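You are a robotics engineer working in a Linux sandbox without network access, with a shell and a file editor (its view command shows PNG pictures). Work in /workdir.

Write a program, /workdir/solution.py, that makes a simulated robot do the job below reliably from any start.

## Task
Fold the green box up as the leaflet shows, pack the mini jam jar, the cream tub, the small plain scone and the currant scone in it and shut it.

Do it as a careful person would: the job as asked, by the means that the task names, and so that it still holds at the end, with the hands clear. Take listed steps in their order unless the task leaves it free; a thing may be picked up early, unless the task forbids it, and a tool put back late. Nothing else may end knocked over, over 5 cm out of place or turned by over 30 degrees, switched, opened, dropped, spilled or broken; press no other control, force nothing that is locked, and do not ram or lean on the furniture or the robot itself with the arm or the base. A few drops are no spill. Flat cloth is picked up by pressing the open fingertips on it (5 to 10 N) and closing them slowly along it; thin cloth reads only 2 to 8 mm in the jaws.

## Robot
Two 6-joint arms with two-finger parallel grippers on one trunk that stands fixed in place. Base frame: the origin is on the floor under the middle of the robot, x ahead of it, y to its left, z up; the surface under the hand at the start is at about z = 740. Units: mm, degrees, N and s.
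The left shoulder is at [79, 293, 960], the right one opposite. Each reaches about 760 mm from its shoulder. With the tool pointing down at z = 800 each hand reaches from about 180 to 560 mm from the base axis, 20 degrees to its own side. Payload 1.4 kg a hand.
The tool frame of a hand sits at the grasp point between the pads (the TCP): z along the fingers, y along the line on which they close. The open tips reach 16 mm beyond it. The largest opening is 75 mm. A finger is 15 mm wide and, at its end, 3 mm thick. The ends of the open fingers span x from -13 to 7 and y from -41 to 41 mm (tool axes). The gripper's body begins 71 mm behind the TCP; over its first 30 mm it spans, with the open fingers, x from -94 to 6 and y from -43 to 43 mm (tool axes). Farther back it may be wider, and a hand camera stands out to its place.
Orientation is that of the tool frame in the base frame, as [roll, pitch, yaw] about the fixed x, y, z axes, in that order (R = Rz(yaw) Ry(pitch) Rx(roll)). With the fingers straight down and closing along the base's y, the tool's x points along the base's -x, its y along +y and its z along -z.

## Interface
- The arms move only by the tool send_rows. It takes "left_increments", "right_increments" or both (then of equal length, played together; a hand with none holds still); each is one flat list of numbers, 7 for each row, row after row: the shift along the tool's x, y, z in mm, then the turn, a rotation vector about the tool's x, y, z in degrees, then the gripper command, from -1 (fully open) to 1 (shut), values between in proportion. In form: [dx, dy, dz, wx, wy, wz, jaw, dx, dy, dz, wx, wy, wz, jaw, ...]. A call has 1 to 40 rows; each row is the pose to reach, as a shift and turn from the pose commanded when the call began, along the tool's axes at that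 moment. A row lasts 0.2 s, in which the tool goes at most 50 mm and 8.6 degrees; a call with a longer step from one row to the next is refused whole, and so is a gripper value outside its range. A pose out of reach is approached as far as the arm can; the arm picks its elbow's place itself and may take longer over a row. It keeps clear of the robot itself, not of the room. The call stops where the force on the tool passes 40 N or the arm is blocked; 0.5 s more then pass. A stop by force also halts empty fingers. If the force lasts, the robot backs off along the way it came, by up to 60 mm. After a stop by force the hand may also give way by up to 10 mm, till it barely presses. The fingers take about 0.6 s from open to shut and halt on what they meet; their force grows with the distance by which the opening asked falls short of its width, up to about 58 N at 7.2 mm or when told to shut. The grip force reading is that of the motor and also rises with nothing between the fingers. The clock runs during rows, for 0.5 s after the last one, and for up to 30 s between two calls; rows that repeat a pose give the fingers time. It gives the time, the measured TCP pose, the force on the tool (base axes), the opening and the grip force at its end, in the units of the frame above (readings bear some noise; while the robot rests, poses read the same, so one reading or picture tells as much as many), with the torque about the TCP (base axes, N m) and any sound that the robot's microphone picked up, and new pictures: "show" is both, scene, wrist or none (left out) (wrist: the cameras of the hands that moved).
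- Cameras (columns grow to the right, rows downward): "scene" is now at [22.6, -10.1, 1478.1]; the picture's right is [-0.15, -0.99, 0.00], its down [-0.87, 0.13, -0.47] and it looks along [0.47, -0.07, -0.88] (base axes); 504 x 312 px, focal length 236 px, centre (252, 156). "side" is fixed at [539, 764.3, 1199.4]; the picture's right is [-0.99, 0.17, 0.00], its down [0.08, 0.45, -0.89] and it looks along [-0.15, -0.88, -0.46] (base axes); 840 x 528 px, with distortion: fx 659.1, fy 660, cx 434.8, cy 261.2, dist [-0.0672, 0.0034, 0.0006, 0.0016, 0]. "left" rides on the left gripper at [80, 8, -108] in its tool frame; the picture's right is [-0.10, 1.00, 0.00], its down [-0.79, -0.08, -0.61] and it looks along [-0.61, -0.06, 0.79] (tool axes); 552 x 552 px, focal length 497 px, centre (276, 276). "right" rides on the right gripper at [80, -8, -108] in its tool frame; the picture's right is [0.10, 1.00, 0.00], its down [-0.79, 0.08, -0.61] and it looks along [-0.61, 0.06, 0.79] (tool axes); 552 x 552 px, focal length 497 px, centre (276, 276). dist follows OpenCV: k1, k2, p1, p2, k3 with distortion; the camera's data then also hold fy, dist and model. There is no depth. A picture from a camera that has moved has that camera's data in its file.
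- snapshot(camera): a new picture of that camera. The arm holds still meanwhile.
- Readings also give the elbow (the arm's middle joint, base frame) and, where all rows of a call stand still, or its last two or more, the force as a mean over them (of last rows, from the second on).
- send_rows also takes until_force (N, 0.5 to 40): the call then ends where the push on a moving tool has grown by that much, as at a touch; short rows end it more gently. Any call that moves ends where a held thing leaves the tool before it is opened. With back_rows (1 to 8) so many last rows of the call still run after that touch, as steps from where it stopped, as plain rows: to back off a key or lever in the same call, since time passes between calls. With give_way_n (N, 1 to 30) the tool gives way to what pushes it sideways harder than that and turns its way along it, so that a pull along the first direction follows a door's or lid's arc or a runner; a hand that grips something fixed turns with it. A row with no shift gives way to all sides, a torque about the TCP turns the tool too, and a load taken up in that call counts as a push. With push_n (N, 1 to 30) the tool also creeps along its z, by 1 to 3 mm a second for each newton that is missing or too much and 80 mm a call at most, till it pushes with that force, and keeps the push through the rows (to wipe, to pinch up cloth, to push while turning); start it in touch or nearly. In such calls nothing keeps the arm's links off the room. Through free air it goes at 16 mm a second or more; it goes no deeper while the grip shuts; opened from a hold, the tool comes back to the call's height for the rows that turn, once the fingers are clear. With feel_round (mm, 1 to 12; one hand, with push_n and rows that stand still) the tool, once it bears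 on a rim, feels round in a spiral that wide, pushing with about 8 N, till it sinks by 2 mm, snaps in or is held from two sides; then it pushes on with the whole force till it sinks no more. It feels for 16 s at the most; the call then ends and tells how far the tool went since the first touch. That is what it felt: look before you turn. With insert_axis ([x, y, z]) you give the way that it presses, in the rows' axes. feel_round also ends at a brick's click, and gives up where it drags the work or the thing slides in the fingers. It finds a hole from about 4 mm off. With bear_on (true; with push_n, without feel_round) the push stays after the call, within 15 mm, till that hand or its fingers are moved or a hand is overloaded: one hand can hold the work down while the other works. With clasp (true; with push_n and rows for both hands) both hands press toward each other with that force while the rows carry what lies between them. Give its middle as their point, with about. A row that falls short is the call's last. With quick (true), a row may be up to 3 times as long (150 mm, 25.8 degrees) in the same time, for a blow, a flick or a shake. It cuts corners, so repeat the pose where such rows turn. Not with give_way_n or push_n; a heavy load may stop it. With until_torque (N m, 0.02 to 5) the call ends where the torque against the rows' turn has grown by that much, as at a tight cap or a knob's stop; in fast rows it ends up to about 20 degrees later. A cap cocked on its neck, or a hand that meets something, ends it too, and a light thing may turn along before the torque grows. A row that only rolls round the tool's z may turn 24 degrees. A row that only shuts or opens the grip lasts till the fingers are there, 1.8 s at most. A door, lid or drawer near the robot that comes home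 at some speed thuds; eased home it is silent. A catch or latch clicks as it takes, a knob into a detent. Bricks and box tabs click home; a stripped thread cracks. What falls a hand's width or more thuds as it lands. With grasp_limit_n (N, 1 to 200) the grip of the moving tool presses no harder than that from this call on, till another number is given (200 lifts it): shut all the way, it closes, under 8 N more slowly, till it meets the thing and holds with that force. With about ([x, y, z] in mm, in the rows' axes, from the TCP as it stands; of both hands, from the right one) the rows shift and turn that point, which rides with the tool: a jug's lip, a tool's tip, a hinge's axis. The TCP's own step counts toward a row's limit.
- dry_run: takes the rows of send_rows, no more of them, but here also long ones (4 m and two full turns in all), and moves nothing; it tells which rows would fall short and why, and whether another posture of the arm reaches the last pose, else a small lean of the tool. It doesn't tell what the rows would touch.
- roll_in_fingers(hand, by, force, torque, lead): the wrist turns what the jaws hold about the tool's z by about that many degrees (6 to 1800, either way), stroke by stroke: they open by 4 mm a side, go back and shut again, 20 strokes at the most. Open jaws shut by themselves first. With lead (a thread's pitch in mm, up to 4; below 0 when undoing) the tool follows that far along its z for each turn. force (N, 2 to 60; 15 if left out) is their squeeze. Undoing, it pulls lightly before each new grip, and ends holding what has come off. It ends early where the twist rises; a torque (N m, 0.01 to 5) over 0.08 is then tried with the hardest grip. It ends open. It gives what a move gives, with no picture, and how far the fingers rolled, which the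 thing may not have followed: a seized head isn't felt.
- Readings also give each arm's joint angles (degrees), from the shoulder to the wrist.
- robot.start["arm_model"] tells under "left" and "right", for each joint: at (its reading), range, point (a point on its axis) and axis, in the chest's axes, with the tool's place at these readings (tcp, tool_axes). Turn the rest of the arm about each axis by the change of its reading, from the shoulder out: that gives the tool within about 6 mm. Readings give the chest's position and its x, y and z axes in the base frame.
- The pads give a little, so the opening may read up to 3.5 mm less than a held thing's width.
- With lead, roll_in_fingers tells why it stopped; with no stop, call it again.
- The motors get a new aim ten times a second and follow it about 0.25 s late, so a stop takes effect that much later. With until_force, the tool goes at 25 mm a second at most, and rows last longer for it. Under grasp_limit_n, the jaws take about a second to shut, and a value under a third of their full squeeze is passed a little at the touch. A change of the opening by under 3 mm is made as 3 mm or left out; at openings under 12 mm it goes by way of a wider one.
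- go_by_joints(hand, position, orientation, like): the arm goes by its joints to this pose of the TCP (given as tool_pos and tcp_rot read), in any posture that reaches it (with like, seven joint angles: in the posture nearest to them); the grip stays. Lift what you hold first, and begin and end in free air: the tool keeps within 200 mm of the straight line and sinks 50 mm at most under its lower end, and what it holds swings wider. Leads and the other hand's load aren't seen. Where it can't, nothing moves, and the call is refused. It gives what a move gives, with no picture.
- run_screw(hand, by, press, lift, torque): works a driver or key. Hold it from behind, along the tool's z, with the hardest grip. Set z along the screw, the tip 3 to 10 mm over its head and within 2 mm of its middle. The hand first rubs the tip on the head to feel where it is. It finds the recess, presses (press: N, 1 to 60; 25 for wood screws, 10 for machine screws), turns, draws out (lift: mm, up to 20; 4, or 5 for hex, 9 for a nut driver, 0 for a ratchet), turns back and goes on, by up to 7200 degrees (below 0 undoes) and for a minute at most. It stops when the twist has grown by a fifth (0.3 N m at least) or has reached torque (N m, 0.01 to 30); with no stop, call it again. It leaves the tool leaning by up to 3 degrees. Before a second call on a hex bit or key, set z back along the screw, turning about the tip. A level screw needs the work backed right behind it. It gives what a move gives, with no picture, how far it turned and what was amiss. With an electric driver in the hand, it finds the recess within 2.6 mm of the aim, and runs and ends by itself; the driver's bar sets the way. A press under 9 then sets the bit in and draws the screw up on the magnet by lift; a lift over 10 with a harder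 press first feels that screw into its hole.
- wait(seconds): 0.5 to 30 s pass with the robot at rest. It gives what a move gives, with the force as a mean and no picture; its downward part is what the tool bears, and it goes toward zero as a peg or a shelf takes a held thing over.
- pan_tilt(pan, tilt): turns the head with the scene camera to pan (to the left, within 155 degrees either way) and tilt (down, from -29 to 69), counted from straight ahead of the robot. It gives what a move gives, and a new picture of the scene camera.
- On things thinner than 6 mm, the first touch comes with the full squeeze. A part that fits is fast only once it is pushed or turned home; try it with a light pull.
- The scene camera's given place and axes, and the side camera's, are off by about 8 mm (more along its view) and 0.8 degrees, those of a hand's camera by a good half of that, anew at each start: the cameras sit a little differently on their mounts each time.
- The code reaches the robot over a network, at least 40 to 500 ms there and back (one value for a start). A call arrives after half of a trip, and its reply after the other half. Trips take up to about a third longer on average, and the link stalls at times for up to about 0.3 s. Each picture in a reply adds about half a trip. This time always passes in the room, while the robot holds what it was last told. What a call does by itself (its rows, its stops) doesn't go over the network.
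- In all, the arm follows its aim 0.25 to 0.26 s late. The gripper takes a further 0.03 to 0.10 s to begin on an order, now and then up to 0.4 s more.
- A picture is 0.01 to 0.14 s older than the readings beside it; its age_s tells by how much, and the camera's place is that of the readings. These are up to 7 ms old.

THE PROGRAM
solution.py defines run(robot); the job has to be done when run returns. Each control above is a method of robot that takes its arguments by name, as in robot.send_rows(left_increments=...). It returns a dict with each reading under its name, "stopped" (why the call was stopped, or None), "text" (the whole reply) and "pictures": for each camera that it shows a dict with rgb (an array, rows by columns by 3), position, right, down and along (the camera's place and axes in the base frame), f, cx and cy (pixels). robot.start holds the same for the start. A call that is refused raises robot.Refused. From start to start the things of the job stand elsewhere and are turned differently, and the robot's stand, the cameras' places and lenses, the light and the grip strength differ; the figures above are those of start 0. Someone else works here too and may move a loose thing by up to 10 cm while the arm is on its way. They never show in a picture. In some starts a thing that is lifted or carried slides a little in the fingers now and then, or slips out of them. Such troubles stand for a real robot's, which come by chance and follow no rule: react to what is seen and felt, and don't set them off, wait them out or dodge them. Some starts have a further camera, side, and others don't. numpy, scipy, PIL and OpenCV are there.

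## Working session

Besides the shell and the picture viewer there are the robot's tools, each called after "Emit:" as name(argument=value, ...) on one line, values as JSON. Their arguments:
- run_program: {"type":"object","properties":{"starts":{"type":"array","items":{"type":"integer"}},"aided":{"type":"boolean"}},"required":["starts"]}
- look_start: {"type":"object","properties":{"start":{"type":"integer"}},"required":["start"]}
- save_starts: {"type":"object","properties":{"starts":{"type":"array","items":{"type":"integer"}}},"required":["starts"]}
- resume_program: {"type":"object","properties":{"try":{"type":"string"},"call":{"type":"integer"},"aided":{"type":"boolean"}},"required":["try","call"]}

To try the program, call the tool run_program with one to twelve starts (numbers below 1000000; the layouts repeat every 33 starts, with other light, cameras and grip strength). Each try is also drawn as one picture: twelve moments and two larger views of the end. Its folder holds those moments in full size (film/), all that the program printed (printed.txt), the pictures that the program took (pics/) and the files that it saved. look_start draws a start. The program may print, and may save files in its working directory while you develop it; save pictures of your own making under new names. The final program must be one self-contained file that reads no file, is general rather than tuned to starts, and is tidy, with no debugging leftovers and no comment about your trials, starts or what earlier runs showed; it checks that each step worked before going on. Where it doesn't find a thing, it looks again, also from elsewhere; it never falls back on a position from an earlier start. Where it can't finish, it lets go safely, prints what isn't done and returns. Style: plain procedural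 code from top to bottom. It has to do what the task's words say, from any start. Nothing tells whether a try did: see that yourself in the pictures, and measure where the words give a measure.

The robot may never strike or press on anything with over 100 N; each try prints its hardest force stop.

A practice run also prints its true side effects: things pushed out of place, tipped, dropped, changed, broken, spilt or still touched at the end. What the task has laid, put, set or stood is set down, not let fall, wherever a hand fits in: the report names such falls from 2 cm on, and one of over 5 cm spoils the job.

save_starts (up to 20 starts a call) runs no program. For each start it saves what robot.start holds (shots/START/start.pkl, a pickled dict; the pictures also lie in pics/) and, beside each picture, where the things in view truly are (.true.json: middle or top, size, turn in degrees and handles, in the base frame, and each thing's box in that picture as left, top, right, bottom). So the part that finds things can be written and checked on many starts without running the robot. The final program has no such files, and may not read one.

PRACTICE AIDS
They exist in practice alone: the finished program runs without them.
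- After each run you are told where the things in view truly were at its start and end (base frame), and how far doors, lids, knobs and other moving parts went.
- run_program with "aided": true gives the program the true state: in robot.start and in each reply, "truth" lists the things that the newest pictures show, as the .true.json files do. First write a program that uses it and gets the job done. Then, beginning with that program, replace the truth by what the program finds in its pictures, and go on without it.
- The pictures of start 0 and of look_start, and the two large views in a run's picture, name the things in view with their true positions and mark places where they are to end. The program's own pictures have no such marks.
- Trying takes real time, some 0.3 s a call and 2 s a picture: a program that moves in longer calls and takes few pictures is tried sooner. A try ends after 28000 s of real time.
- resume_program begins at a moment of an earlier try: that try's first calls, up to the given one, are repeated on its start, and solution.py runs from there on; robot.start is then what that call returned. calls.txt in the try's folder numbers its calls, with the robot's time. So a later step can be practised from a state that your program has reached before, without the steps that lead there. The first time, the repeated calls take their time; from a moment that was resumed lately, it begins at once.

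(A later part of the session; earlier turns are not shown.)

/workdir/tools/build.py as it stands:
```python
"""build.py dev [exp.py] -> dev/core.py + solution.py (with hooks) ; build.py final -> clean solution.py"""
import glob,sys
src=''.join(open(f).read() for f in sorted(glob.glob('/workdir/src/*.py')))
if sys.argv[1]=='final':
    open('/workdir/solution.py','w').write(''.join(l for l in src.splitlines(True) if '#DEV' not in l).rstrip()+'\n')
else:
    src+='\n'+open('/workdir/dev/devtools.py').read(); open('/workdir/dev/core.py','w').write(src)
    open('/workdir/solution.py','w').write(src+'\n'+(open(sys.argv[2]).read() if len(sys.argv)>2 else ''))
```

```bash
cd /workdir && cat src/g_fold.py
```

```text
# ---------------------------------------------------------------- poses and looks for the folding

def folded(angles):
    """The estimate with some creases set otherwise."""
    x = S.x.copy()
    x[[CREASE[name] for name in angles]] = list(angles.values())
    return x


def on_panel(angles, name, point, off=0):
    """Where a point of the flat blank lies, so far off its panel's middle plane, and the panel's axes."""
    rotations, shifts = panel_frames(folded(angles))
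    k = NAMES.index(name)
    return rotations[k] @ (*point, off) + shifts[k], rotations[k]


def touch(angles, name, point, off, yaw, lean, force=0, gap=0, finger=0):
    """A fingertip at a point of a panel, pushing it the way it folds."""
    place, axes = on_panel(angles, name, point, off)
    return pose(*place, yaw + S.x[BOX][2], turned(lean, S.x[BOX][2]), gap, finger, axes[:, 2] * force)


def astride(angles, name, point, heading, flip, gap=0):
    """The jaws on either face of a panel, the hand lying in its plane toward a heading."""
    place, axes = on_panel(angles, name, point)
    along, across = -np.array([cos(heading), sin(heading), 0]), flip * np.array([-sin(heading), cos(heading), 0])
    return pose_of(place, axes @ np.c_[across, np.cross(along, across), along], gap)


def box_shift(x, y, z):
    return np.r_[turned((x, y), S.x[BOX][2]), z]


def agreement(shots, x):
    """About how many more square mm of green than of other colours the box would cover in pictures."""
    rotations, shifts = panel_frames(x)
    total = 0
    for shot in shots:
        mask = np.zeros(shot.green.shape, np.uint8)
        for k, name in enumerate(NAMES):
            corners = np.array(PANELS[name][3]) @ rotations[k][:, :2].T + shifts[k]
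            cv2.fillPoly(mask, [np.int32(np.clip(project(shot, corners) - 0.5, -4000, 4000) * 8)], 1, shift=3)
        covered = (mask > shot.hidden)
        scale = np.linalg.norm(shot.eye - (*x[BOX][:2], 0)) / shot.f
        total += (2 * np.count_nonzero(shot.green[covered] > 0.13) - covered.sum()) * scale ** 2
    return total


def scan(shots, index, values, cost):
    """The one value for some entries of the estimate that fits the pictures best. Leaving the present
    value has a cost for each unit."""
    x, scores = S.x.copy(), []
    for value in values:
        x[index] = value
        scores.append(agreement(shots, x) - min(cost * abs(value - S.x[index[0]]), 1200))
    return values[np.argmax(scores)]


def align(shots, scans, reach):
    """Bring the estimate near enough to the pictures for the fit by edges. Each scan names creases and
    the range that they may be in; reach is how far the box may have slid."""
    expected = S.x.copy()
    for share in (1, 0.5, 0.25):
        for *names, low, high in scans:
            index = [CREASE[name] for name in names]
            S.x[index] = expected[index]
            S.x[index] = scan(shots, index, np.arange(low, high + 1, 3), 80)
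            expect(index, None, 3, afresh=True)
        for k, span in zip(range(BOX.start, BOX.stop), (reach, reach, reach / 3)):
            S.x[k] = scan(shots, [k], S.x[k] + np.linspace(-span, span, 11) * share, 0)
    log("aligned", S.x[BOX] - expected[BOX], [(s[0], round(expected[CREASE[s[0]]]), round(crease(s[0]))) for s in scans])  #DEV
    expect(BOX, None, [4, 4, 1.2])


def study(shots, scans=()):
    """Correct the estimate by pictures, searching wider if the box is not where it was left."""
    before = S.x.copy(), S.cov.copy()
    for reach in (15, 60, 120):
        S.x, S.cov = before[0].copy(), before[1].copy()
        align(shots, scans, reach)
        fitted = False
        for shot in shots:
            aim_camera(shot)
            fitted = bool(fit_box(shot, 0.55)) or fitted
        if fitted:
            compare()  #DEV
            return
    raise Failed("the box is not to be made out")


def glance(*scans):
    study([take("scene")], scans)


def standby_pose(hand):
    """Beside the box, with a view of its walls or, once it is packed, of its lid."""
    s = SIDE[hand]
    if len(S.packed) == len(THINGS):
        return on_box(pose(s * 225, -25, 190, s * 80, (s * 42, -6), 75))
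    return on_box(pose(s * 205, -35, 150, s * 75, (s * 6, 0), 75))


def stand_by(hand):
    if np.linalg.norm((here(hand) - standby_pose(hand))[:7]) > 25:
        travel(hand, standby_pose(hand), 150)
    if S.arm[hand].unsure:
        jump(hand, standby_pose(hand))


def inspect(hand, *scans):
    """Look at the box with the head and, from beside it, with a hand."""
    stand_by(hand)
    shots = [take("scene")]
    keep_truth()  #DEV
    shots.append(take(hand))
    keep_truth(True)  #DEV
    study(shots, scans)


def let_go(hand, gap, shift=(0, 0, 70)):
    """Ease off, open the jaws, and leave by a shift in the box frame."""
    p = changed(here(hand), gap=gap)
    move(hand, changed(here(hand)), p, p, p, changed(p, box_shift(*shift)), step=20)


def grips_card(hand):
    return 0.9 < S.reply[hand + "_finger_gap"] < 8


# ---------------------------------------------------------------- front and back wall

def press_floor(meanwhile=()):
    """Hold the floor down with the left hand. The right one may move while the floor sinks."""
    p = on_box(pose(-25, 30, 3, 0, (-15, 8), 70))
    travel("left", changed(p, z=10 + 32 * sin(crease("floor"))), 120)
    move_both({"left": [p], "right": meanwhile} if meanwhile else {"left": [p]}, step=5)
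    move("left", changed(p, push=-25 * Z), step=8)
    expect_crease("floor", 0, 0)


def draw_up_ear(hand, tilt):
    """Nothing gets under the flat blank, so an ear is drawn up by the friction at its edge."""
    s, name = SIDE[hand], hand + " back ear"

    def at_edge(angle, inward=0, up=0):
        p = touch({name: angle}, name, (s * 157.4, 89), -0.5, 0, (s * (tilt - 0.6 * angle), 0))
        return changed(p, push=on_panel({name: angle}, name, (0, 0))[1] @ (-s * inward, 0, up))

    travel(hand, changed(at_edge(0), box_shift(s * 6, 0, 12)), 100)
    move(hand, changed(at_edge(0), box_shift(s * 4, 0, 0), push=-4 * Z), at_edge(0, 6.5, -6), step=5)
    state(hand, "edge")  #DEV
    move(hand, *[at_edge(a, 6.5, min(a / 18, 0.8)) for a in range(0, 43, 7)], step=10, spin=5)
    peek("lifted", hand)  #DEV
    move(hand, *[changed(here(hand), box_shift(s * x, 0, z)) for x, z in ((0, 0), (15, 20), (40, 30))], step=15)
    expect_crease(name, 10, 7)


def fold_back_ear(hand):
    """Get under a back ear and press it flat, so that it stays upright."""
    s, name = SIDE[hand], hand + " back ear"

    def at(angle, force=0):
        out, off, tilt = (np.interp(angle, (0, 50, 120), v) for v in ((47, 42, 42), (-8, -3, -3), (50, 40, 18)))
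        p = touch({name: angle}, name, (s * (EAR_X + out), 100), off, s * angle / 8.5, (s * tilt, -10), force)
        return changed(p, z=max(p[2], 3), push=p[8:11])

    travel(hand, changed(at(0), box_shift(s * 30, 0, 30)), 110)
    move(hand, changed(at(0), box_shift(s * 25, 0, 5)), changed(at(0), box_shift(s * 15, 0, 0)), at(0), step=14)
    move(hand, *[at(a, a / 70) for a in range(15, 170, 15)], at(172, 3), at(172, 3), step=14)
    peek("flat", hand)  #DEV
    move(hand, at(150, 1), at(120), at(90), changed(at(85), box_shift(s * 10, 0, 60)), step=20)
    expect_crease(name, 90, 3)
    expect(CREASE["back"], None, 0.2 * crease("back"))
    inspect(hand, (name, -12, 110))
    return crease(name) > 60


def ear_grip(hand, angle, lean, gap=0, force=0):
    """The jaws on the upright back ear, with the back wall at an angle."""
    y, z = turned((40, 33), angle) + (WALL_Y, CARD / 2)
    return on_box(pose(SIDE[hand] * EAR_X, y, z, 0, (0, lean), gap, push=-force * Z))


def longest_stroke(hand):
    """By how much a hand can turn the back wall in one grip: from its reach to its camera's lowest."""
    leans = [lean for lean in range(-30, 3) if reaches(hand, ear_grip(hand, crease("back"), lean), margin=10)]
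    return max(leans, default=-30) + 57


def swing_back_wall(hand, end):
    """Take the back wall by its ear and turn it up. Returns the hand's pose for each angle."""
    start, lean = crease("back"), min(longest_stroke(hand) - 57, max(end - crease("back") - 51, -12))

    def at(angle, gap=0, force=0):
        return ear_grip(hand, angle, lean - (angle - start), gap, force)

    for _ in range(3):
        travel(hand, changed(ear_grip(hand, start, lean - 12, 36), box_shift(0, -15, 70)), 150)
        move(hand, at(start, 36), step=20)
        set_jaws(hand, 0)
        state(hand, "ear")  #DEV
        if grips_card(hand):
            move(hand, *[at(a, 0, 4.5) for a in np.linspace(start, end, 5)[1:]], step=10, spin=5)
            peek("swung", "scene")  #DEV
            return at
        let_go(hand, 36, (0, -15, 70))
        inspect(hand)
    raise Failed("the back wall's ear could not be gripped")


def bend_back_wall(hand, end):
    """Bend the back wall so that it keeps a part of the angle."""
    end = min(end, crease("back") + longest_stroke(hand))
    at, stays = swing_back_wall(hand, end), 0.6 * (end - 14)
    move(hand, at(stays + 8, 0, 2), step=10, spin=5)
    let_go(hand, 36, (0, -20, 70))
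    expect_crease("back", stays - 2, 3)


def start_back_wall():
    """Fold an ear and bend the back wall by it. The blank then rocks back and lifts its front."""
    press_floor()
    inspect("right")
    for tilt in (14, 12, 16, 13, 15, 11, 17, 14):
        draw_up_ear("right", tilt)
        inspect("right")
        if crease("right back ear") > 7 and fold_back_ear("right"):
            break
    else:
        raise Failed("no ear of the flat box could be lifted")
    save("ear")  #DEV
    let_go("left", 70)
    stand_by("left")
    for end in (51, 56, 60):
        bend_back_wall("right", end)
        expect_crease("floor", crease("back"), 3)
        inspect("right", ("back", "floor", 0, 40))
        if crease("floor") > 12:
            return
    raise Failed("the back wall does not stay bent")


def rock_back():
    """Tip the blank back on its lid, which lifts its front off the table."""
    p = on_box(pose(40, 150, 5, 0, (15, -25)))
    travel("right", changed(p, z=60), 130)
    move("right", p, changed(p, z=60), step=12)
    expect_crease("floor", crease("back"), 3)
    inspect("right", ("floor", 0, 30))


def fold_front_wall():
    """Get a finger under the front wall and press it over so far that it stays upright."""
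    def at(angle, force=0):
        gap, x, y = (np.interp(angle, (25, 90, 150), v) for v in ((72, 42, 32), (24, 26, 26), (-33, -30, -29)))
        return touch({"floor": 0, "front": angle}, "front", (38, -WALL_Y - 47), -2, 88, (x, y), force, gap, -1)

    for _ in range(4):
        start = max(crease("front") - 8, 25)
        if start > 25:
            press_floor()
        elif crease("floor") < 12:
            rock_back()
        travel("right", changed(at(start), box_shift(0, -30, 45)), 130)
        move("right", at(start), step=14)
        if start == 25:
            press_floor([at(31, 1.4)])
        expect_crease("front", start + 5, 6)
        glance()
        peek("pressed", "scene"); state("right")  #DEV
        force = sweep("right", at, start + 8, 165, 1.9)
        peek("over", "scene")  #DEV
        move("right", *[at(a, force * (a - 90) / 80) for a in (150, 130, 110, 90)], at(75),
             changed(at(75), box_shift(0, -25, 45)), step=20)
        let_go("left", 70, (0, 0, 120))
        stand_by("left")
        expect_crease("front", 86, 3)
        expect_crease("floor", crease("back"), 3)
        for hand in HANDS:
            expect_crease(hand + " front ear", -36, 6)
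        inspect("right", ("floor", 0, 30), ("front", 0, 100), ("left front ear", "right front ear", -45, 6))
        if crease("front") > 72:
            return
    raise Failed("the front wall does not stay up")


def front_grip(hand, angles, gap=0, force=0):
    s = SIDE[hand]
    return changed(astride(angles, "front", (s * 58, -100), s * 18 - 90, s, gap), push=-force * Z)


def hold_front(hand, site):
    """Take the box by its front wall and hold it down at the site."""
    for _ in range(3):
        p = front_grip(hand, {}, 40)
        p[3:6] = front_grip(hand, {"front": min(crease("front"), 100 - crease("floor"))})[3:6]
        travel(hand, changed(p, -60 * tool_pose(p)[1][:, 2]), 160)
        move(hand, p, step=20)
        set_jaws(hand, 0)
        state(hand, "front")  #DEV
        if grips_card(hand):
            upright = {"floor": 0, "front": 88}
            lifted = changed(front_grip(hand, upright), 6 * Z)
            expect(BOX, site)
            move(hand, lifted, changed(front_grip(hand, upright), 6 * Z), front_grip(hand, upright),
                 front_grip(hand, upright, 0, 7), step=10)
            expect_crease("floor", 0, 0.5)
            expect_crease("front", 88, 1.5)
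            inspect(OTHER[hand])
            return
        let_go(hand, 40)
        inspect(hand, ("floor", 0, 30), ("front", 50, 100))
    raise Failed("the front wall could not be gripped")


# ---------------------------------------------------------------- ears and side walls

def fold_front_ear(hand):
    s, name = SIDE[hand], hand + " front ear"

    def at(angle, force=0):
        return touch({name: angle}, name, (s * (EAR_X + 42), -103), -5, s * (angle / 4.9 - 20), (s * 12, -8), force)

    for _ in range(3):
        start = min(crease(name), 60)
        travel(hand, at(start - 25), 120)
        move(hand, *[at(a, np.clip((a - start) / 70, 0, 2.5)) for a in np.arange(start - 20, 170, 15)],
             at(172, 2.5), at(172, 2.5), step=14)
        peek("flat", hand)  #DEV
        move(hand, at(150, 1), at(120), at(90), changed(at(85), z=110), step=20)
        expect_crease(name, 94, 3)
        inspect(hand, (name, -42, 110))
        if crease(name) > 70:
            return
    raise Failed(f"the {name} does not stay in")


def flap_pose(hand, outer, curl, roll, gap=0, force=0, out=36, y=-5, pitch=32, off=None):
    """One fingertip on the back of a side's inner wall. The side is up by outer and bent over by curl."""
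    s, top = SIDE[hand], min(max(curl / 2, curl - 13), 90)
    off = -4 - 26 * np.tan(np.radians(max(0, 100 - roll - outer - curl))) if off is None else off
    place, axes = on_panel({hand + " outer": outer, hand + " top": top, hand + " inner": curl - top, "floor": 0},
                           hand + " inner", (s * (INNER_X + out), y), off)
    gap = np.clip((105 - s * to_box(place)[0]) / cos(roll), 0, 70) if gap is None else gap
    tool = turn(Z * S.x[BOX][2]) @ turn(Y * s * roll) @ turn(X * pitch) @ FINGERS_DOWN
    return pose_of(place, tool, gap, -s, axes[:, 2] * force)


def raise_side(hand):
    """Bend a side up so that it stays off the table. The other hand lifts the box to let a finger under."""
    s, holder = SIDE[hand], OTHER[hand]

    def at(outer, curl=0, force=0, off=None):
        return flap_pose(hand, outer, curl, 50, 0, force, 42, 0, 28, off)

    for _ in range(3):
        low, under = changed(here(holder)), changed(at(0, off=0), 3 * Z)
        move(holder, low, changed(low, 45 * Z), step=15)
        travel(hand, changed(under, box_shift(s * 36, 0, 10)), 115)
        move(hand, under, step=20)
        move(holder, low, changed(low, push=-12 * Z), step=12)
        move(hand, *[at(a, a / 4, a / 75) for a in (25, 37, 50, 62, 75, 88)], step=15)
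        peek("up", "scene")  #DEV
        move(hand, at(65, 10, 0.3), at(38), changed(at(33), box_shift(s * 25, 0, 0)),
             changed(at(33), box_shift(s * 25, 0, 90)), step=20)
        expect_crease(hand + " outer", 40, 3)
        inspect(hand, (hand + " outer", 0, 60))
        if crease(hand + " outer") > 25:
            return
    raise Failed(f"the {hand} side does not stay up")


def roll_side(hand):
    """Stand a side up and roll its inner wall over the ears, till the open jaws are astride both."""
    start = flap_pose(hand, crease(hand + " outer") - 6, 0, 50, 45)
    travel(hand, changed(start, box_shift(SIDE[hand] * 25, 0, 0)), 150)
    move(hand, flap_pose(hand, crease(hand + " outer") - 2, 0, 50, 45), step=20)
    for stage in ((65, 4, 50, 45, 0.6), (90, 25, 48, 52, 2), (90, 60, 42, 52, 3), (90, 90, 30, None, 3.5),
                  (90, 105, 24, None, 4), (90, 125, 17, None, 4), (90, 150, 6, None, 3)):
        move(hand, flap_pose(hand, *stage), step=12, spin=4)
        peek(stage[:2], "scene+" + hand)  #DEV


def seat_pose(hand, z, gap, force=0, inward=0):
    """The jaws astride a side wall, with the palm over its top."""
    return on_box(pose_of((SIDE[hand] * (99.5 - inward), 10, z), turn(X * 41) @ FINGERS_DOWN, gap, 0, -force * Z, 82))


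def seat_side(hand):
    """Pinch the inner wall home and press on the top till its tabs click into the floor."""
    move(hand, seat_pose(hand, 32, 38, inward=14), seat_pose(hand, 17, 36, inward=12), step=12)
    for _ in range(3):
        move(hand, *[seat_pose(hand, 17, 0)] * 6, grasp_limit_n=200)
        move(hand, *[seat_pose(hand, 17, 0)] * 2, grasp_limit_n=6)
        state(hand, "pinched")  #DEV
        heard = ""
        for force in (12, 17, 21, 24):
            move(hand, seat_pose(hand, 14, 0, force), step=8)
            state(hand, force)  #DEV
            heard += S.reply.get("heard") or ""
            if "click" in heard:
                break
        move(hand, seat_pose(hand, 14, 0, 8), step=10, grasp_limit_n=200)
        peek("seated", "scene+" + hand)  #DEV
        if "click" in heard:
            for part, angle in (("outer", 90), ("top", 90), ("inner", 90), ("front ear", 90), ("back ear", 90)):
                expect_crease(f"{hand} {part}", angle, 1)
            return
        move(hand, seat_pose(hand, 20, 0), *[seat_pose(hand, 20, 22, inward=5)] * 3, step=10)
    raise Failed(f"the {hand} side wall does not lock")


def fold_box():
    start_back_wall()
    save("back")  #DEV
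    fold_front_wall()
    save("front")  #DEV
    site = np.array([S.x[BOX][0], 388, 0])
    fold_left(site)
    save("left")  #DEV
    fold_right(site)
    save("right")  #DEV
    lock_sides()


def fold_left(site):
    hold_front("right", site)
    fold_front_ear("left")
    if not any(fold_back_ear("left") for _ in range(3)):
        raise Failed("the left back ear does not stay in")
    raise_side("left")
    for _ in range(4):
        bend_back_wall("left", 96)
        inspect("left", ("back", 10, 70))
        if crease("back") > max(33, 87 - longest_stroke("right")):
            break
    let_go("right", 40, (20, 0, 90))
    inspect("right", ("floor", 0, 45))


def fold_right(site):
    stand_by("right")
    hold_front("left", site)
    fold_front_ear("right")
    raise_side("right")


def lock_sides():
    at = swing_back_wall("right", 89)
    move("right", at(89, 0, 15), step=10)
    expect_crease("back", 87, 2)
    let_go("left", 40, (-20, 0, 90))
    inspect("left")
    save("up")  #DEV
    roll_side("left")
    seat_side("left")
    let_go("right", 36, (0, -10, 70))
    inspect("right")
    save("one")  #DEV
    roll_side("right")
    seat_side("right")
    for hand in HANDS:
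        move(hand, seat_pose(hand, 18, 0))
        let_go(hand, 30, (0, -20, 100))
        stand_by(hand)
    inspect("right")
```

```bash
cd /workdir && cat src/h_shut.py; cat tools/f.sh tools/l.sh tools/x.sh
```

```text
# ---------------------------------------------------------------- packing

# The places in the box, back row first, and the leans with which a hand gets down to each row.
BACK_LEANS, FRONT_LEANS = (44, 47), (19, 24, 28)
SLOTS_IN_BOX = (((-42, 24), BACK_LEANS), ((18, 24), BACK_LEANS), ((44, -22), FRONT_LEANS), ((-16, -22), FRONT_LEANS))


def pack_next(slot, leans):
    """Put the handiest of the things that are still out at a place in the box. Returns its name."""
    waiting = [name for name in THINGS if name not in S.packed]
    find_things(waiting)
    costs = {name: [best_grasp(name, S.things[name], HANDS, row)[0] for row in (leans, FRONT_LEANS)] for name in waiting}
    name = min(waiting, key=lambda n: 2 * costs[n][0] - min(costs[n][1], 15))
    held = pick(name, HANDS, leans) if costs[name][0] < 20 else None
    if held is None:
        park(name, np.linalg.norm(TABLE - S.x[BOX][:2], axis=2) < 250)
        return None
    hand, lean = held
    side = np.sign(to_box(tip(hand))[0])
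    beside, over, p = (grasp_pose(place, 0, lean, z=z) for place, z in (
        ((side * 235, -25), 98), ((slot[0], min(slot[1], -5)), 98), (slot, TIPS_UP + CARD + 1)))
    over[4] = p[4] = -8 * np.round(slot[0] / 45)
    beside, over, p = on_box(beside), on_box(over), on_box(p)
    carry(hand, name, beside)
    bring(hand, beside, over)
    if set_down(hand, name, changed(p, z=58), p):
        move(hand, changed(over, gap=here(hand)[6]), changed(beside, z=140), step=25)
    return name


def filled(slot):
    """Whether the head camera sees something other than green card at a place in the box."""
    rest()
    shot = take("scene")
    study([shot])
    points = [on_box(pose(slot[0] + x, slot[1] + y, 33))[:3] for x in range(-12, 13, 4) for y in range(-8, 13, 4)]
    log("filled", np.mean(sample(shot.green, project(shot, np.array(points))) < 0.11))  #DEV
    return np.mean(sample(shot.green, project(shot, np.array(points))) < 0.11) > 0.5


def pack():
    rest()
    glance()
    for slot, leans in SLOTS_IN_BOX:
        for _ in range(6):
            name = pack_next(slot, leans)
            if filled(slot) and name:
                break
        else:
            raise Failed("the things could not be put in the box")
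        S.things[name] = on_box(pose(*slot, 0))[:2]
        S.packed.append(name)
        save(f"packed{len(S.packed)}")  #DEV


# ---------------------------------------------------------------- wings, tuck flap and lid

def tuck_grip(hand, lid, tuck, gap=0, force=0):
    """The jaws on the tuck flap, pushing toward the lid's crease."""
    s, angles = SIDE[hand], {"lid": lid, "tuck": tuck}
    p = astride(angles, "tuck", (s * 55, TUCK_Y + 32), 90 - s * 60, -s, gap)
    way = on_panel(angles, "lid", (s * 55, LID_Y))[0] - p[:3]
    return changed(p, push=way / np.linalg.norm(way) * force)


def hold_tuck(hand):
    for _ in range(3):
        p = tuck_grip(hand, crease("lid"), crease("tuck"), 50)
        away = -tool_pose(p)[1][:, 2]
        travel(hand, changed(p, 75 * away), 150)
        move(hand, p, step=25)
        set_jaws(hand, 0)
        state(hand, "tuck")  #DEV
        if grips_card(hand):
            move(hand, tuck_grip(hand, -1, 0, 0, 5), step=10)
            expect_crease("lid", -1, 1.5)
            expect_crease("tuck", 0, 2)
            return
        leave_tuck(hand)
        glance(("lid", -20, 30))
    raise Failed("the lid could not be gripped")


def leave_tuck(hand, gap=40):
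    p = changed(here(hand), gap=gap)
    move(hand, changed(here(hand)), p, p, changed(p, -75 * tool_pose(p)[1][:, 2]), step=20)


def fold_wing(hand):
    """Get behind a wing and press it flat on the lid, so that it stays turned in."""
    s, name = SIDE[hand], hand + " wing"

    def at(angle, force=0):
        heading, tilt = (np.interp(angle, (0, 90, 172), v) for v in ((7, -20, -68), (54, 54, 48)))
        return touch({name: angle}, name, (s * (WING_X + 43), LID_Y + 62), -5, s * 85,
                     (s * tilt * cos(heading), tilt * sin(heading)), force)

    for _ in range(3):
        start = min(crease(name), 60) - 14
        travel(hand, changed(at(start), box_shift(s * 55, -30, 10)), 140)
        move(hand, changed(at(start), box_shift(s * 35, 0, 0)), at(start), step=25)
        move(hand, *[at(a, np.interp(a - start, (0, 35, 70, 190), (0, 1, 1.8, 2.6))) for a in np.arange(start + 20, 165, 20)],
             at(172, 2.6), at(172, 2.6), step=14)
        peek("flat", "scene+" + hand)  #DEV
        move(hand, at(150, 1), at(120), at(85), changed(at(85), box_shift(s * 50, -30, 20)), step=20)
        expect_crease(name, 97, 2)
        inspect(hand, (name, 0, 110))
        if crease(name) > 88:
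            return
    raise Failed(f"the {name} does not stay in")


def fold_wings():
    """One hand holds the lid up by its tuck flap while the other folds a wing. Last, bend the flap."""
    hold_tuck("right")
    fold_wing("left")
    hold_tuck("left")
    leave_tuck("right")
    fold_wing("right")
    move("left", *[tuck_grip("left", lid, tuck, 0, 5) for lid, tuck in ((-3, 15), (-5, 45), (-6, 70), (-6, 86))], step=12)
    peek("bent", "scene+right")  #DEV
    move("left", tuck_grip("left", -4, 64, 0, 2), tuck_grip("left", -2, 46), step=12)
    leave_tuck("left", 30)
    expect_crease("lid", -2, 4)
    expect_crease("tuck", 40, 4)
    inspect("left", ("lid", -15, 20), ("tuck", 0, 70))


def press_side(hand):
    """Hold the box down by the top of a side wall."""
    s = SIDE[hand]
    p = on_box(pose(s * 99.5, -22, 68, 0, (s * 27, -5)))
    travel(hand, changed(p, z=80), 130)
    move(hand, p, changed(p, push=-8 * Z), changed(p, push=-18 * Z), step=8)


def crush_tuck(hand):
    """Push the tuck flap's edge toward the lid's crease, which bends the flap and not the lid."""
    def at(lid, tuck, force=0, short=0):
        angles = {"lid": lid, "tuck": tuck}
        edge = on_panel(angles, "tuck", (0, 307.8), -1.5)[0]
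        way = on_panel(angles, "lid", (0, LID_Y))[0] - edge
        way /= np.linalg.norm(way)
        p = on_box(pose(0, 0, 0, 0, (SIDE[hand] * 22, -max(lid + tuck - 128, 0)), bear=15))
        return changed(p, edge - p[:3] - tool_pose(p)[1] @ (-21.4, 0, -15.4) - way * short, push=way * force)

    lid, tuck = crease("lid"), crease("tuck")
    travel(hand, changed(at(lid + 5, tuck, short=15), box_shift(90, -60, -10)), 150)
    move(hand, changed(at(lid + 5, tuck, short=15), box_shift(0, -30, 0)), at(lid + 3, tuck, short=8), at(lid + 3, tuck), step=25)
    for stage in ((17, tuck + 6, 1.5), (24, max(tuck + 12, 70), 2.2), (24, 95, 2.5), (24, 117, 3.5), (24, 117, 5)):
        move(hand, at(*stage), step=10)
        peek(stage, "scene+" + hand)  #DEV
    move(hand, at(22, 100, 1), at(17, 62), at(17, 55, short=15), changed(at(17, 55, short=15), box_shift(30, -45, 0)), step=15)
    expect_crease("lid", 0, 5)
    expect_crease("tuck", 57, 3)
    inspect(hand, ("lid", -15, 30), ("tuck", 30, 80))


def cage_pose(hand, lid, tuck, effort=0, slack=0):
    """One fingertip on the tuck flap, with the push that holds both creases; the other over the lid."""
    s, angles = SIDE[hand], {"lid": lid, "tuck": tuck}
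    lean = s * np.interp(lid, (0, 50), (32, 12)), -np.interp(lid, (0, 66), (8, 30))
    p = touch(angles, "tuck", (s * 35, TUCK_Y + 34), -1.5, s * 90, lean, 0, 0, -s)
    place, axes = on_panel(angles, "lid", (0, 200), -1.5)
    gap = (place - p[:3]) @ axes[:, 2] / (-s * tool_pose(p)[1][:, 1] @ axes[:, 2]) + slack
    levers = [np.cross(axes[:, 0], p[:3] - on_panel(angles, name, (0, y))[0])
              for name, y in (("lid", LID_Y), ("tuck", TUCK_Y))]
    moments = 56 + 0.8 * lid - 45 * sin(lid), 1.9 * min(20 + tuck - crease("tuck"), 28 + 0.4 * tuck)
    return changed(p, gap=np.clip(gap, 0, 75), push=effort * np.linalg.pinv(levers) @ moments)


def lid_pose(hand, angle, lean, force=0, gap=75):
    """The fingertip that is farther from the robot on the lid."""
    s = SIDE[hand]
    return touch({"lid": angle}, "lid", (s * 35, LID_Y + 82), -1.5, s * 90, (s * 12, -lean), force, gap, s)


def enter_tuck(hand):
    """Steer the tuck flap in behind the front wall, and take the lid over with the other finger."""
    s, lid, tuck = SIDE[hand], crease("lid"), crease("tuck")
    p = changed(cage_pose(hand, lid, tuck), gap=55)
    travel(hand, changed(p, box_shift(s * 60, -110, 0), z=238), 238)
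    move(hand, changed(p, z=238), p, step=15)
    lids = np.linspace(max(lid, 0), 72, 16)[1:]
    steer(hand, [cage_pose(hand, a, np.interp(k, (-1, 1, 4, 9, 12, 14), (tuck, 80, 100, 111, 111, 106)), 1, max(12 - 3 * k, 0))
                 for k, a in enumerate(lids)])
    save("entered")  #DEV
    p = here(hand)
    p[:3], p[7] = p[:3] + tool_pose(p)[1][:, 1] * p[7] * p[6], -p[7]
    S.arm[hand].goal = p
    move(hand, lid_pose(hand, 73, 10, 2, p[6] + 4), step=5)
    state(hand, "over"); peek("", "scene+" + hand)  #DEV
    expect_crease("lid", 77, 3)


def press_lid(hand):
    for angle, force in ((crease("lid"), 2), (85, 3), (90, 4), (90, 9)):
        move(hand, lid_pose(hand, angle, 8, force), step=5)
        state(hand, angle); peek("", "scene+" + hand)  #DEV
    let_go(hand, 75, (SIDE[hand] * 40, -20, 100))


def lift_lid(hand):
    """Raise the lid again with a finger under the tuck flap's edge."""
    def at(lid, below=0, force=0):
        edge, axes = on_panel({"lid": lid}, "tuck", (SIDE[hand] * 30, 307.8))
        p = on_box(pose(0, 0, 0, SIDE[hand] * 90, (SIDE[hand] * 12, -42)))
        way = on_panel({"lid": lid}, "lid", (0, 0))[1][:, 2]
        return changed(p, edge - p[:3] + 20 * tool_pose(p)[1][:, 2] - (7 + below) * Z, push=-way * force)

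    lid = crease("lid")
    travel(hand, changed(at(lid, 12), box_shift(40, -32, 0)), 170)
    move(hand, at(lid, 12), step=15)
    move(hand, *[at(a, 0, 1) for a in np.linspace(lid, -14, 7)], step=12)
    peek("lifted", "scene+" + hand)  #DEV
    move(hand, at(5), at(15, 10), changed(at(15, 10), box_shift(40, -50, 0)), step=15)
    expect_crease("lid", 2, 5)
    inspect(hand, ("lid", -15, 60), ("tuck", 30, 90))


def close_lid():
    """The left hand holds the box while the right one shuts it."""
    for _ in range(5):
        press_side("left")
        if crease("lid") > 64:
            travel("right", lid_pose("right", crease("lid") - 12, 8), 170)
        else:
            if crease("lid") > 15:
                lift_lid("right")
            if crease("tuck") < 52:
                crush_tuck("right")
            save("tuck")  #DEV
            enter_tuck("right")
        press_lid("right")
        if lid_is_shut():
            return
    raise Failed("the lid does not stay shut")


def lid_is_shut():
    let_go("left", 0, (-20, 0, 90))
    rest("left")
    expect_crease("lid", 90, 2)
    expect_crease("tuck", 66, 2)
    inspect("right", ("lid", 9, 92), ("tuck", 36, 110))
    return crease("lid") > 86


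def shut():
    fold_wings()
    save("wings")  #DEV
    close_lid()
    rest()


# ---------------------------------------------------------------- the job

def withdraw(hand):
    """Put back what a hand carries, let go and get clear."""
    if S.held and S.held[0] == hand:
        _, name, p = S.held
        carry(hand, name, p)
        set_down(hand, name, p)
    p = changed(here(hand), gap=max(here(hand)[6], 35))
    move(hand, changed(here(hand)), p, p, p, eased(hand, changed(p, z=max(p[2], 170))), step=20, grasp_limit_n=200)
    rest(hand)


def run(robot):
    set_up(robot)
    steps = {"laid out": get_ready, "folded": fold_box, "packed": pack, "shut": shut}
    try:
        for name, step in list(steps.items()):
            step()
            del steps[name]
            save(name.replace(" ", "_"))  #DEV
    except (Failed, robot.Refused) as trouble:
        print(f"Not done: the box is not {', '.join(steps)}. Reason: {trouble}.")
        note_failure()  #DEV
        for hand in HANDS:
            try:
                withdraw(hand)
            except (Failed, robot.Refused):
                print(f"The {hand} hand could not get clear.")
#!/bin/bash
/workdir/tools/l.sh "$@" | grep -v 'spotted\|close \|SAVED p\|TEXT\|aligned.*\[\]$' | sed 's/ [lr]\(Ou\|To\|In\|FrEa\|BaEa\)=\(8[5-9]\|9[0-9]\)?\?\( \|$\)/ /g' | cut -c1-250
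#!/bin/bash
# l.sh dir [from] [n]
cut -c1-260 /workdir/runs/$1/log.txt | sed 's/  */ /g; s/\[ /[/g; s/ \]/]/g; s/\.0,/,/g; s/array//g; s/np.float64//g; s/\. / /g; s/\.\]/]/g' | awk -v a=${2:-0} -v b=${3:-9999} '{n=substr($1,2)+0; if(n>=a&&n<=b) print}' | awk '/TRUTH/{sub(/^#[0-9]+ /,""); sub(/TRUTH/,""); printf " |%s", $0; next}{printf "\n%s",$0}' | grep .
#!/bin/bash
# x.sh [exp.py] : build dev solution (src + dev hooks + optional experiment that redefines run)
cd /workdir; python3 tools/build.py dev $1
```

```bash
cd /workdir && tools/f.sh 092_start347 60 400 | cut -c1-330
```

```text
#60 park tub [356 340] 7 22
#62 put tub r tip [417.8 109.8 11.4] err [0.6 -0.1 0.4] F [0.7 -1 4.4] gap 50.1 
#66 grasp second scone 3.1 left -2 32
#73 closed second scone l tip [-258.4 130.2 11.5] err [2.3 -0.7 -0.5] F [0.1 0.4 2.8] gap 42.3 
#74 park second scone [-292 640] 15 32
#76 put second scone l tip [-290.8 207 11.7] err [0.3 0 0.7] F [0.1 -0.4 1.8] gap 42.3 
#80 grasp jar 2.9 right 5 32
#87 closed jar r tip [271.4 249.4 10.5] err [-0.4 1.2 -1.5] F [-0.1 -1.3 2.6] gap 42.3 
#88 park jar [356 472] 11 32
#90 EXTRA {'stopped in row 5 (right hand)': 'the force on the tool passed its limit at 40 N (the readings are from after the stop); the commanded pose is now the measured one'}
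#90 STOP set_down/bring stopped in row 5 (right hand): the force on the tool passed its limit at 40 N (the readings are from after the stop); the commanded pose is now the measured one []
#92 put jar r tip [381.1 234.1 11.1] err [1.9 -4.7 0.1] F [0.7 -2.4 3.5] gap 42.3 
#98 pair [([-231., 410., 3., 0., -25., 0]), ([82., 303., 3., 90., 0., 15])]
#102 dragged [-75 358.7 -17.2] -> [-77.5 369.4 -8.6]
#104 CMP [-75.7 368.6 -8.3] d[3.3 -4.4 -0.3]
#105 pair [([-241., 391., 3., 0., -25., 0]), ([84., 334., 3., 0., 25., 0])]
#109 dragged [-75.7 368.6 -8.3] -> [-60 400 0]
#111 CMP [-60 401.7 2.3] d[3 -4.3 0.3]
#112 CMP [-60.1 401.6 2.3] d[2.9 -4.4 0.3]
#114 CMP [-60.1 401.6 2.4] d[2.9 -4.4 0.4]
#116 CMP [-60.7 401.3 2.4] d[2.3 -4.7 0.4]
#118 CMP [-60.8 401.4 2.3] d[2.2 -4.6 0.3]
#120 CMP [-60.9 401.4 2.4] d[2.1 -4.6 0.4]
#122 CMP [-60.8 401.5 2.3] d[2.2 -4.5 0.3]
#124 CMP [-60.4 401.4 2.4] d[2.6 -4.6 0.4]
#127 CMP [-60.7 401.5 2.4] d[2.3 -4.5 0.4]
#129 CMP [-61.3 401.7 2.4] d[1.7 -4.3 0.4]
#131 CMP [-61.3 401.6 2.5] d[1.7 -4.4 0.5]
#133 CMP [-61.5 401.4 2.4] d[1.5 -4.6 0.4]
#135 CMP [-61.3 401.3 2.4] d[1.7 -4.7 0.4]
#137 CMP [-60.6 401.3 2.4] d[2.4 -4.7 0.4]
#138 SAVED laid_out
#144 CMP [-62.5 401.8 2.3] d[0.5 -4.2 0.3]
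#146 edge r tip [153 91.7 5.2] err [-4.5 2.5 4.2] F [8.4 -1.6 7.8] gap 0.0 
#146 BEND right 4 [81 496.6 34.2 2.3 -7 -0.3]
#147 BEND right 7 [76.7 496.5 39.8 2.3 -11.2 -0.5]
#151 CMP [-62.9 401.9 2.5] d[1.1 -4.1 -0.5] rBaEa=6
#153 edge r tip [153.6 87.8 5.1] err [-3.8 -1.4 4.1] F [9.6 -7.3 8.6] gap 0.0 
#153 BEND right 5 [80.3 497.2 34.2 2.5 -9 -0.4]
#154 BEND right 8 [76 497 39.8 2.5 -13.2 -0.6]
#158 CMP [-63 402 2.6] d[1 -4 -0.4] rBaEa=12
#165 aligned [-3 3.8 -1] [('right back ear', 90, 90)]
#165 CMP [-63.2 402.1 2.6] d[0.8 -3.9 -0.4] 
#165 SAVED ear
#170 ear r tip [98.6 102.2 34.7] err [-1 0.7 0.2] F [-2.2 1.5 0.5] gap 2.1 
#176 aligned [-1.5 0.8 -0.5] [('back', 17, 18)]
#176 CMP [-64.4 402.9 1.9] d[1.6 -4.7 -0.1] Fl=16 Ba=16? 
#176 SAVED back
#182 CMP [-65.2 406.7 2.1] d[-0.2 -2.7 -0.9] Fl=0/8 Fr=28/15 Ba=15 lOu=0/3 
#182 r tip [42.5 -109.6 20.2] err [4.4 -2.6 -3.8] F [-0.8 -2.7 -4.4] gap 70.8 
#183 sweep 46 lag 18.3 force 2.5 [43.9 -109 21.4]
#184 sweep 37 lag 8.7 force 4.8 [44.8 -106.9 21.9]
#185 sweep 39 lag 5.7 force 6.2 [43.7 -103.6 25.7]
#186 sweep 45 lag -14.4 force 7.4 [41.3 -82 40]
#187 sweep 76 lag -8.3 force 6.8 [49.6 -66 45]
#188 sweep 99 lag -3.2 force 6.7 [57.9 -54.1 39.9]
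#189 sweep 116 lag -3.5 force 7.0 [55 -41.5 39.2]
#190 sweep 133 lag -2.3 force 6.9 [52.5 -33.5 30.8]
#191 sweep 149 lag 6.6 force 6.8 [52.1 -32.8 28.7]
#192 sweep 154 lag 9.1 force 9 [52.6 -32.2 28]
#193 sweep 156 lag 10.3 force 9 [52.6 -32.2 27.9]
#194 sweep 156 lag 10.5 force 9 [52.5 -32.1 27.8]
#195 sweep 156 lag 10.3 force 9 [52.3 -32 27.5]
#196 sweep 157 lag 10.7 force 9 [52.4 -32 27.6]
#197 sweep 157 lag 10.5 force 9 [52.3 -31.9 27.5]
#198 sweep 157 lag 10.8 force 9 [52.3 -31.9 27.6]
#204 aligned [-3.8 24 7.8] [('floor', 15, 18), ('front', 86, 87), ('left front ear', -36, 6)]
#204 CMP [-57.7 424.3 12.4] d[1.3 -5.6 -0.6] Fl=15 Fr=87/62 Ba=15? lFrEa=6/0 rFrEa=5/0 
#204 SAVED front
#207 front r tip [59.7 -50.7 68.7] err [2 -1 -2.2] F [-0.1 -0.2 1.1] gap 0.0 
#211 aligned [-1.5 -5.2 -0.8] [('floor', 15, 18), ('front', 87, 53)]
#211 CMP [-56.8 419 11.8] d[1.2 -4.9 -0.2] Fl=15 Fr=51? Ba=15? lFrEa=4/0 rFrEa=4/0 
#214 front r tip [56.3 -70.7 70.5] err [-2.1 2 1.6] F [1 -1.5 1.2] gap 2.4 
#217 CMP [-56.6 399.3 -0.5] d[1.4 -4.7 -0.5] Fr=88 Ba=15 lFrEa=4/0 rFrEa=4/0 
#223 aligned [0.8 1.5 0] [('left front ear', 94, 93)]
#223 CMP [-56.8 399.5 -0.6] d[1.2 -4.5 0.4] Fr=86 Ba=15 lFrEa=92/90 rFrEa=4/0 
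#230 aligned [2.2 1.5 0] [('left back ear', 90, 90)]
#230 CMP [-56.4 399.7 -0.7] d[1.6 -4.3 0.3] Fr=86 Ba=11 lFrEa=92/90 rFrEa=3/0 
#239 aligned [1.5 -4.5 0] [('left outer', 40, 42)]
#239 CMP [-54.8 392.4 -0.5] d[1.2 -3.6 0.5] Fr=86 Ba=12? lOu=41/39 lFrEa=92/90 rFrEa=3/0 
#242 ear l tip [-103.2 99.5 44.7] err [-3.6 5.9 2.6] F [0.7 -2.6 -0.7] gap 2.1 
#248 aligned [0 7.5 0] [('back', 32, 22)]
#248 CMP [-56.3 394.7 -0.9] d[1.7 -4.3 0.1] Fr=87 Ba=25 lOu=41/39 lFrEa=92/90 rFrEa=3/0 
#251 ear l tip [-103.9 89.4 51.7] err [-4.2 5.7 3.4] F [-1.2 -5.3 -0.2] gap 2.1 
#257 aligned [0 9 0] [('back', 40, 25)]
#257 CMP [-58.3 398.7 -1.4] d[0.7 -4.3 -0.4] Fr=86 Ba=31 lOu=41/39 lFrEa=92/90 rFrEa=3/0 
#260 ear l tip [-102.6 84 53.6] err [-2.9 5.7 3] F [0.8 -1.5 0.6] gap 2.1 
#266 aligned [0 6 0.5] [('back', 44, 28)]
#266 CMP [-59.7 401.4 -1.6] d[1.3 -4.6 0.4] Fr=86 Ba=35 lOu=41/39 lFrEa=92/90 rFrEa=3/0 
#270 aligned [-4.5 1.5 -0.5] [('floor', 0, 3)]
#270 CMP [-59.7 401.3 -1.5] d[1.3 -5.7 -0.5] Fr=86? Ba=35? lOu=41/38 lFrEa=92/90 lBaEa=87/85 rFrEa=3/0 
#270 SAVED left
#273 front l tip [-65.6 -57 40.3] err [-7.4 7 -0.2] F [-0.8 0.8 1.6] gap 0.0 
#277 aligned [2.2 0 0] [('floor', 0, 0), ('front', 86, 65)]
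#277 CMP [-59.5 400.9 -1.3] d[1.5 -5.1 -0.3] Fr=61? Ba=36? lOu=41/38 lFrEa=92/90 lBaEa=87/85 rFrEa=3/0 
#280 front l tip [-63.1 -72.2 36] err [-4.9 7.9 0.1] F [-0.6 -1.8 0.9] gap 2.1 
#283 CMP [-62.8 394.9 0.9] d[1.2 -5.1 -0.1] Fr=88 Ba=35 lOu=41/38 lFrEa=92/90 lBaEa=87/85 rFrEa=3/0 
#284 TIGHT right platform 66 arms 6 [-3.3 344 43.4 16 12.1 -7.8 0]
#284 TIGHT right platform 66 arms 6 [-3.3 344 43.4 16 12.1 -7.8 0]
#289 aligned [-4.5 4.5 -1.5] [('right front ear', 94, 93)]
#289 CMP [-63.1 394.8 0.6] d[0.9 -4.2 -0.4] Fr=88 Ba=35 lOu=41/38 lFrEa=92/90 lBaEa=87/85 rFrEa=93/91 
#292 EXTRA {'stopped in row 4 (right hand)': 'the force on the tool passed its limit at 40 N (the readings are from after the stop); the commanded pose is now the measured one'}
#292 STOP fold_right/raise_side stopped in row 4 (right hand): the force on the tool passed its limit at 40 N (the readings are from after the stop); the commanded pose is now the measured one []
#299 aligned [0 0 -0.2] [('right outer', 40, 45)]
#299 CMP [-63.6 391.7 0.6] d[1.4 -4.3 -0.4] Fr=88 Ba=35? lOu=41/38 lFrEa=92/90 lBaEa=87/85 rOu=44 rFrEa=92/91 
#299 SAVED right
#302 ear r tip [99.4 76.5 54.7] err [-0.2 1.1 3.2] F [2.6 -5.6 0.1] gap 2.1 
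#308 CMP [-65.2 390.9 -0.3] d[0.8 -6.1 -0.3] Fr=88? Ba=88 lOu=40? lBaEa=87? rOu=44/42 rFrEa=93/91 rBaEa=89/91
#308 SAVED up
#320 pinched l tip [-84.6 60.1 61] err [15.2 50.1 44] F [-0.5 -2.8 10.9] gap 31.8 
#321 12 l tip [-87 57.6 54.9] err [12.8 47.5 40.9] F [-2.3 -8.1 26.5] gap 31.8 
#322 17 l tip [-87.6 56.6 53.1] err [12.2 46.5 39.1] F [-3.2 -9.1 28.3] gap 31.8 
#323 21 l tip [-88.4 55.4 51.9] err [11.4 45.4 37.9] F [-3.7 -11.4 33.3] gap 31.8 
#324 24 l tip [-88.5 55 51.1] err [11.2 44.9 37.1] F [-2.9 -11.7 34.4] gap 31.8 
#328 pinched l tip [-87.4 65.5 62.2] err [12.5 55.4 45.2] F [-0.4 -6.2 15.8] gap 28.5 
#329 12 l tip [-87.5 62.5 56.5] err [12.3 52.4 42.5] F [-2.9 -6.5 23.6] gap 28.5 
#330 17 l tip [-87.9 62.2 55.6] err [11.9 52.1 41.6] F [-2.3 -7.3 25.8] gap 28.8 
#331 21 l tip [-89.2 60 53.4] err [10.6 49.9 39.4] F [-3.7 -7.6 28.4] gap 28.8 
#332 24 l tip [-89.6 59.7 52.8] err [10.2 49.6 38.8] F [-3 -10.1 30.8] gap 28.8 
#336 pinched l tip [-89.7 67.4 66.1] err [10.1 57.4 49.1] F [-2 -7.2 16.3] gap 21.0 
#337 12 l tip [-91 65.2 60] err [8.9 55.1 46] F [-2 -9.3 25.5] gap 21.0 
#338 17 l tip [-91.7 63.2 58.1] err [8.1 53.2 44.1] F [-2 -10 29.7] gap 21.0 
#339 21 l tip [-91.7 62.4 56.8] err [8.1 52.3 42.8] F [-2.9 -9 28.8] gap 21.0 
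#340 24 l tip [-92.1 62.3 56.5] err [7.7 52.3 42.5] F [-2.3 -7.9 30.7] gap 21.0 
#342 FAILED <run_path>.Failed: the left side wall does not lock ['run:2066', 'fold_box:1747', 'lock_sides:1780', 'seat_side:1734']
#342 SAVED failed
```

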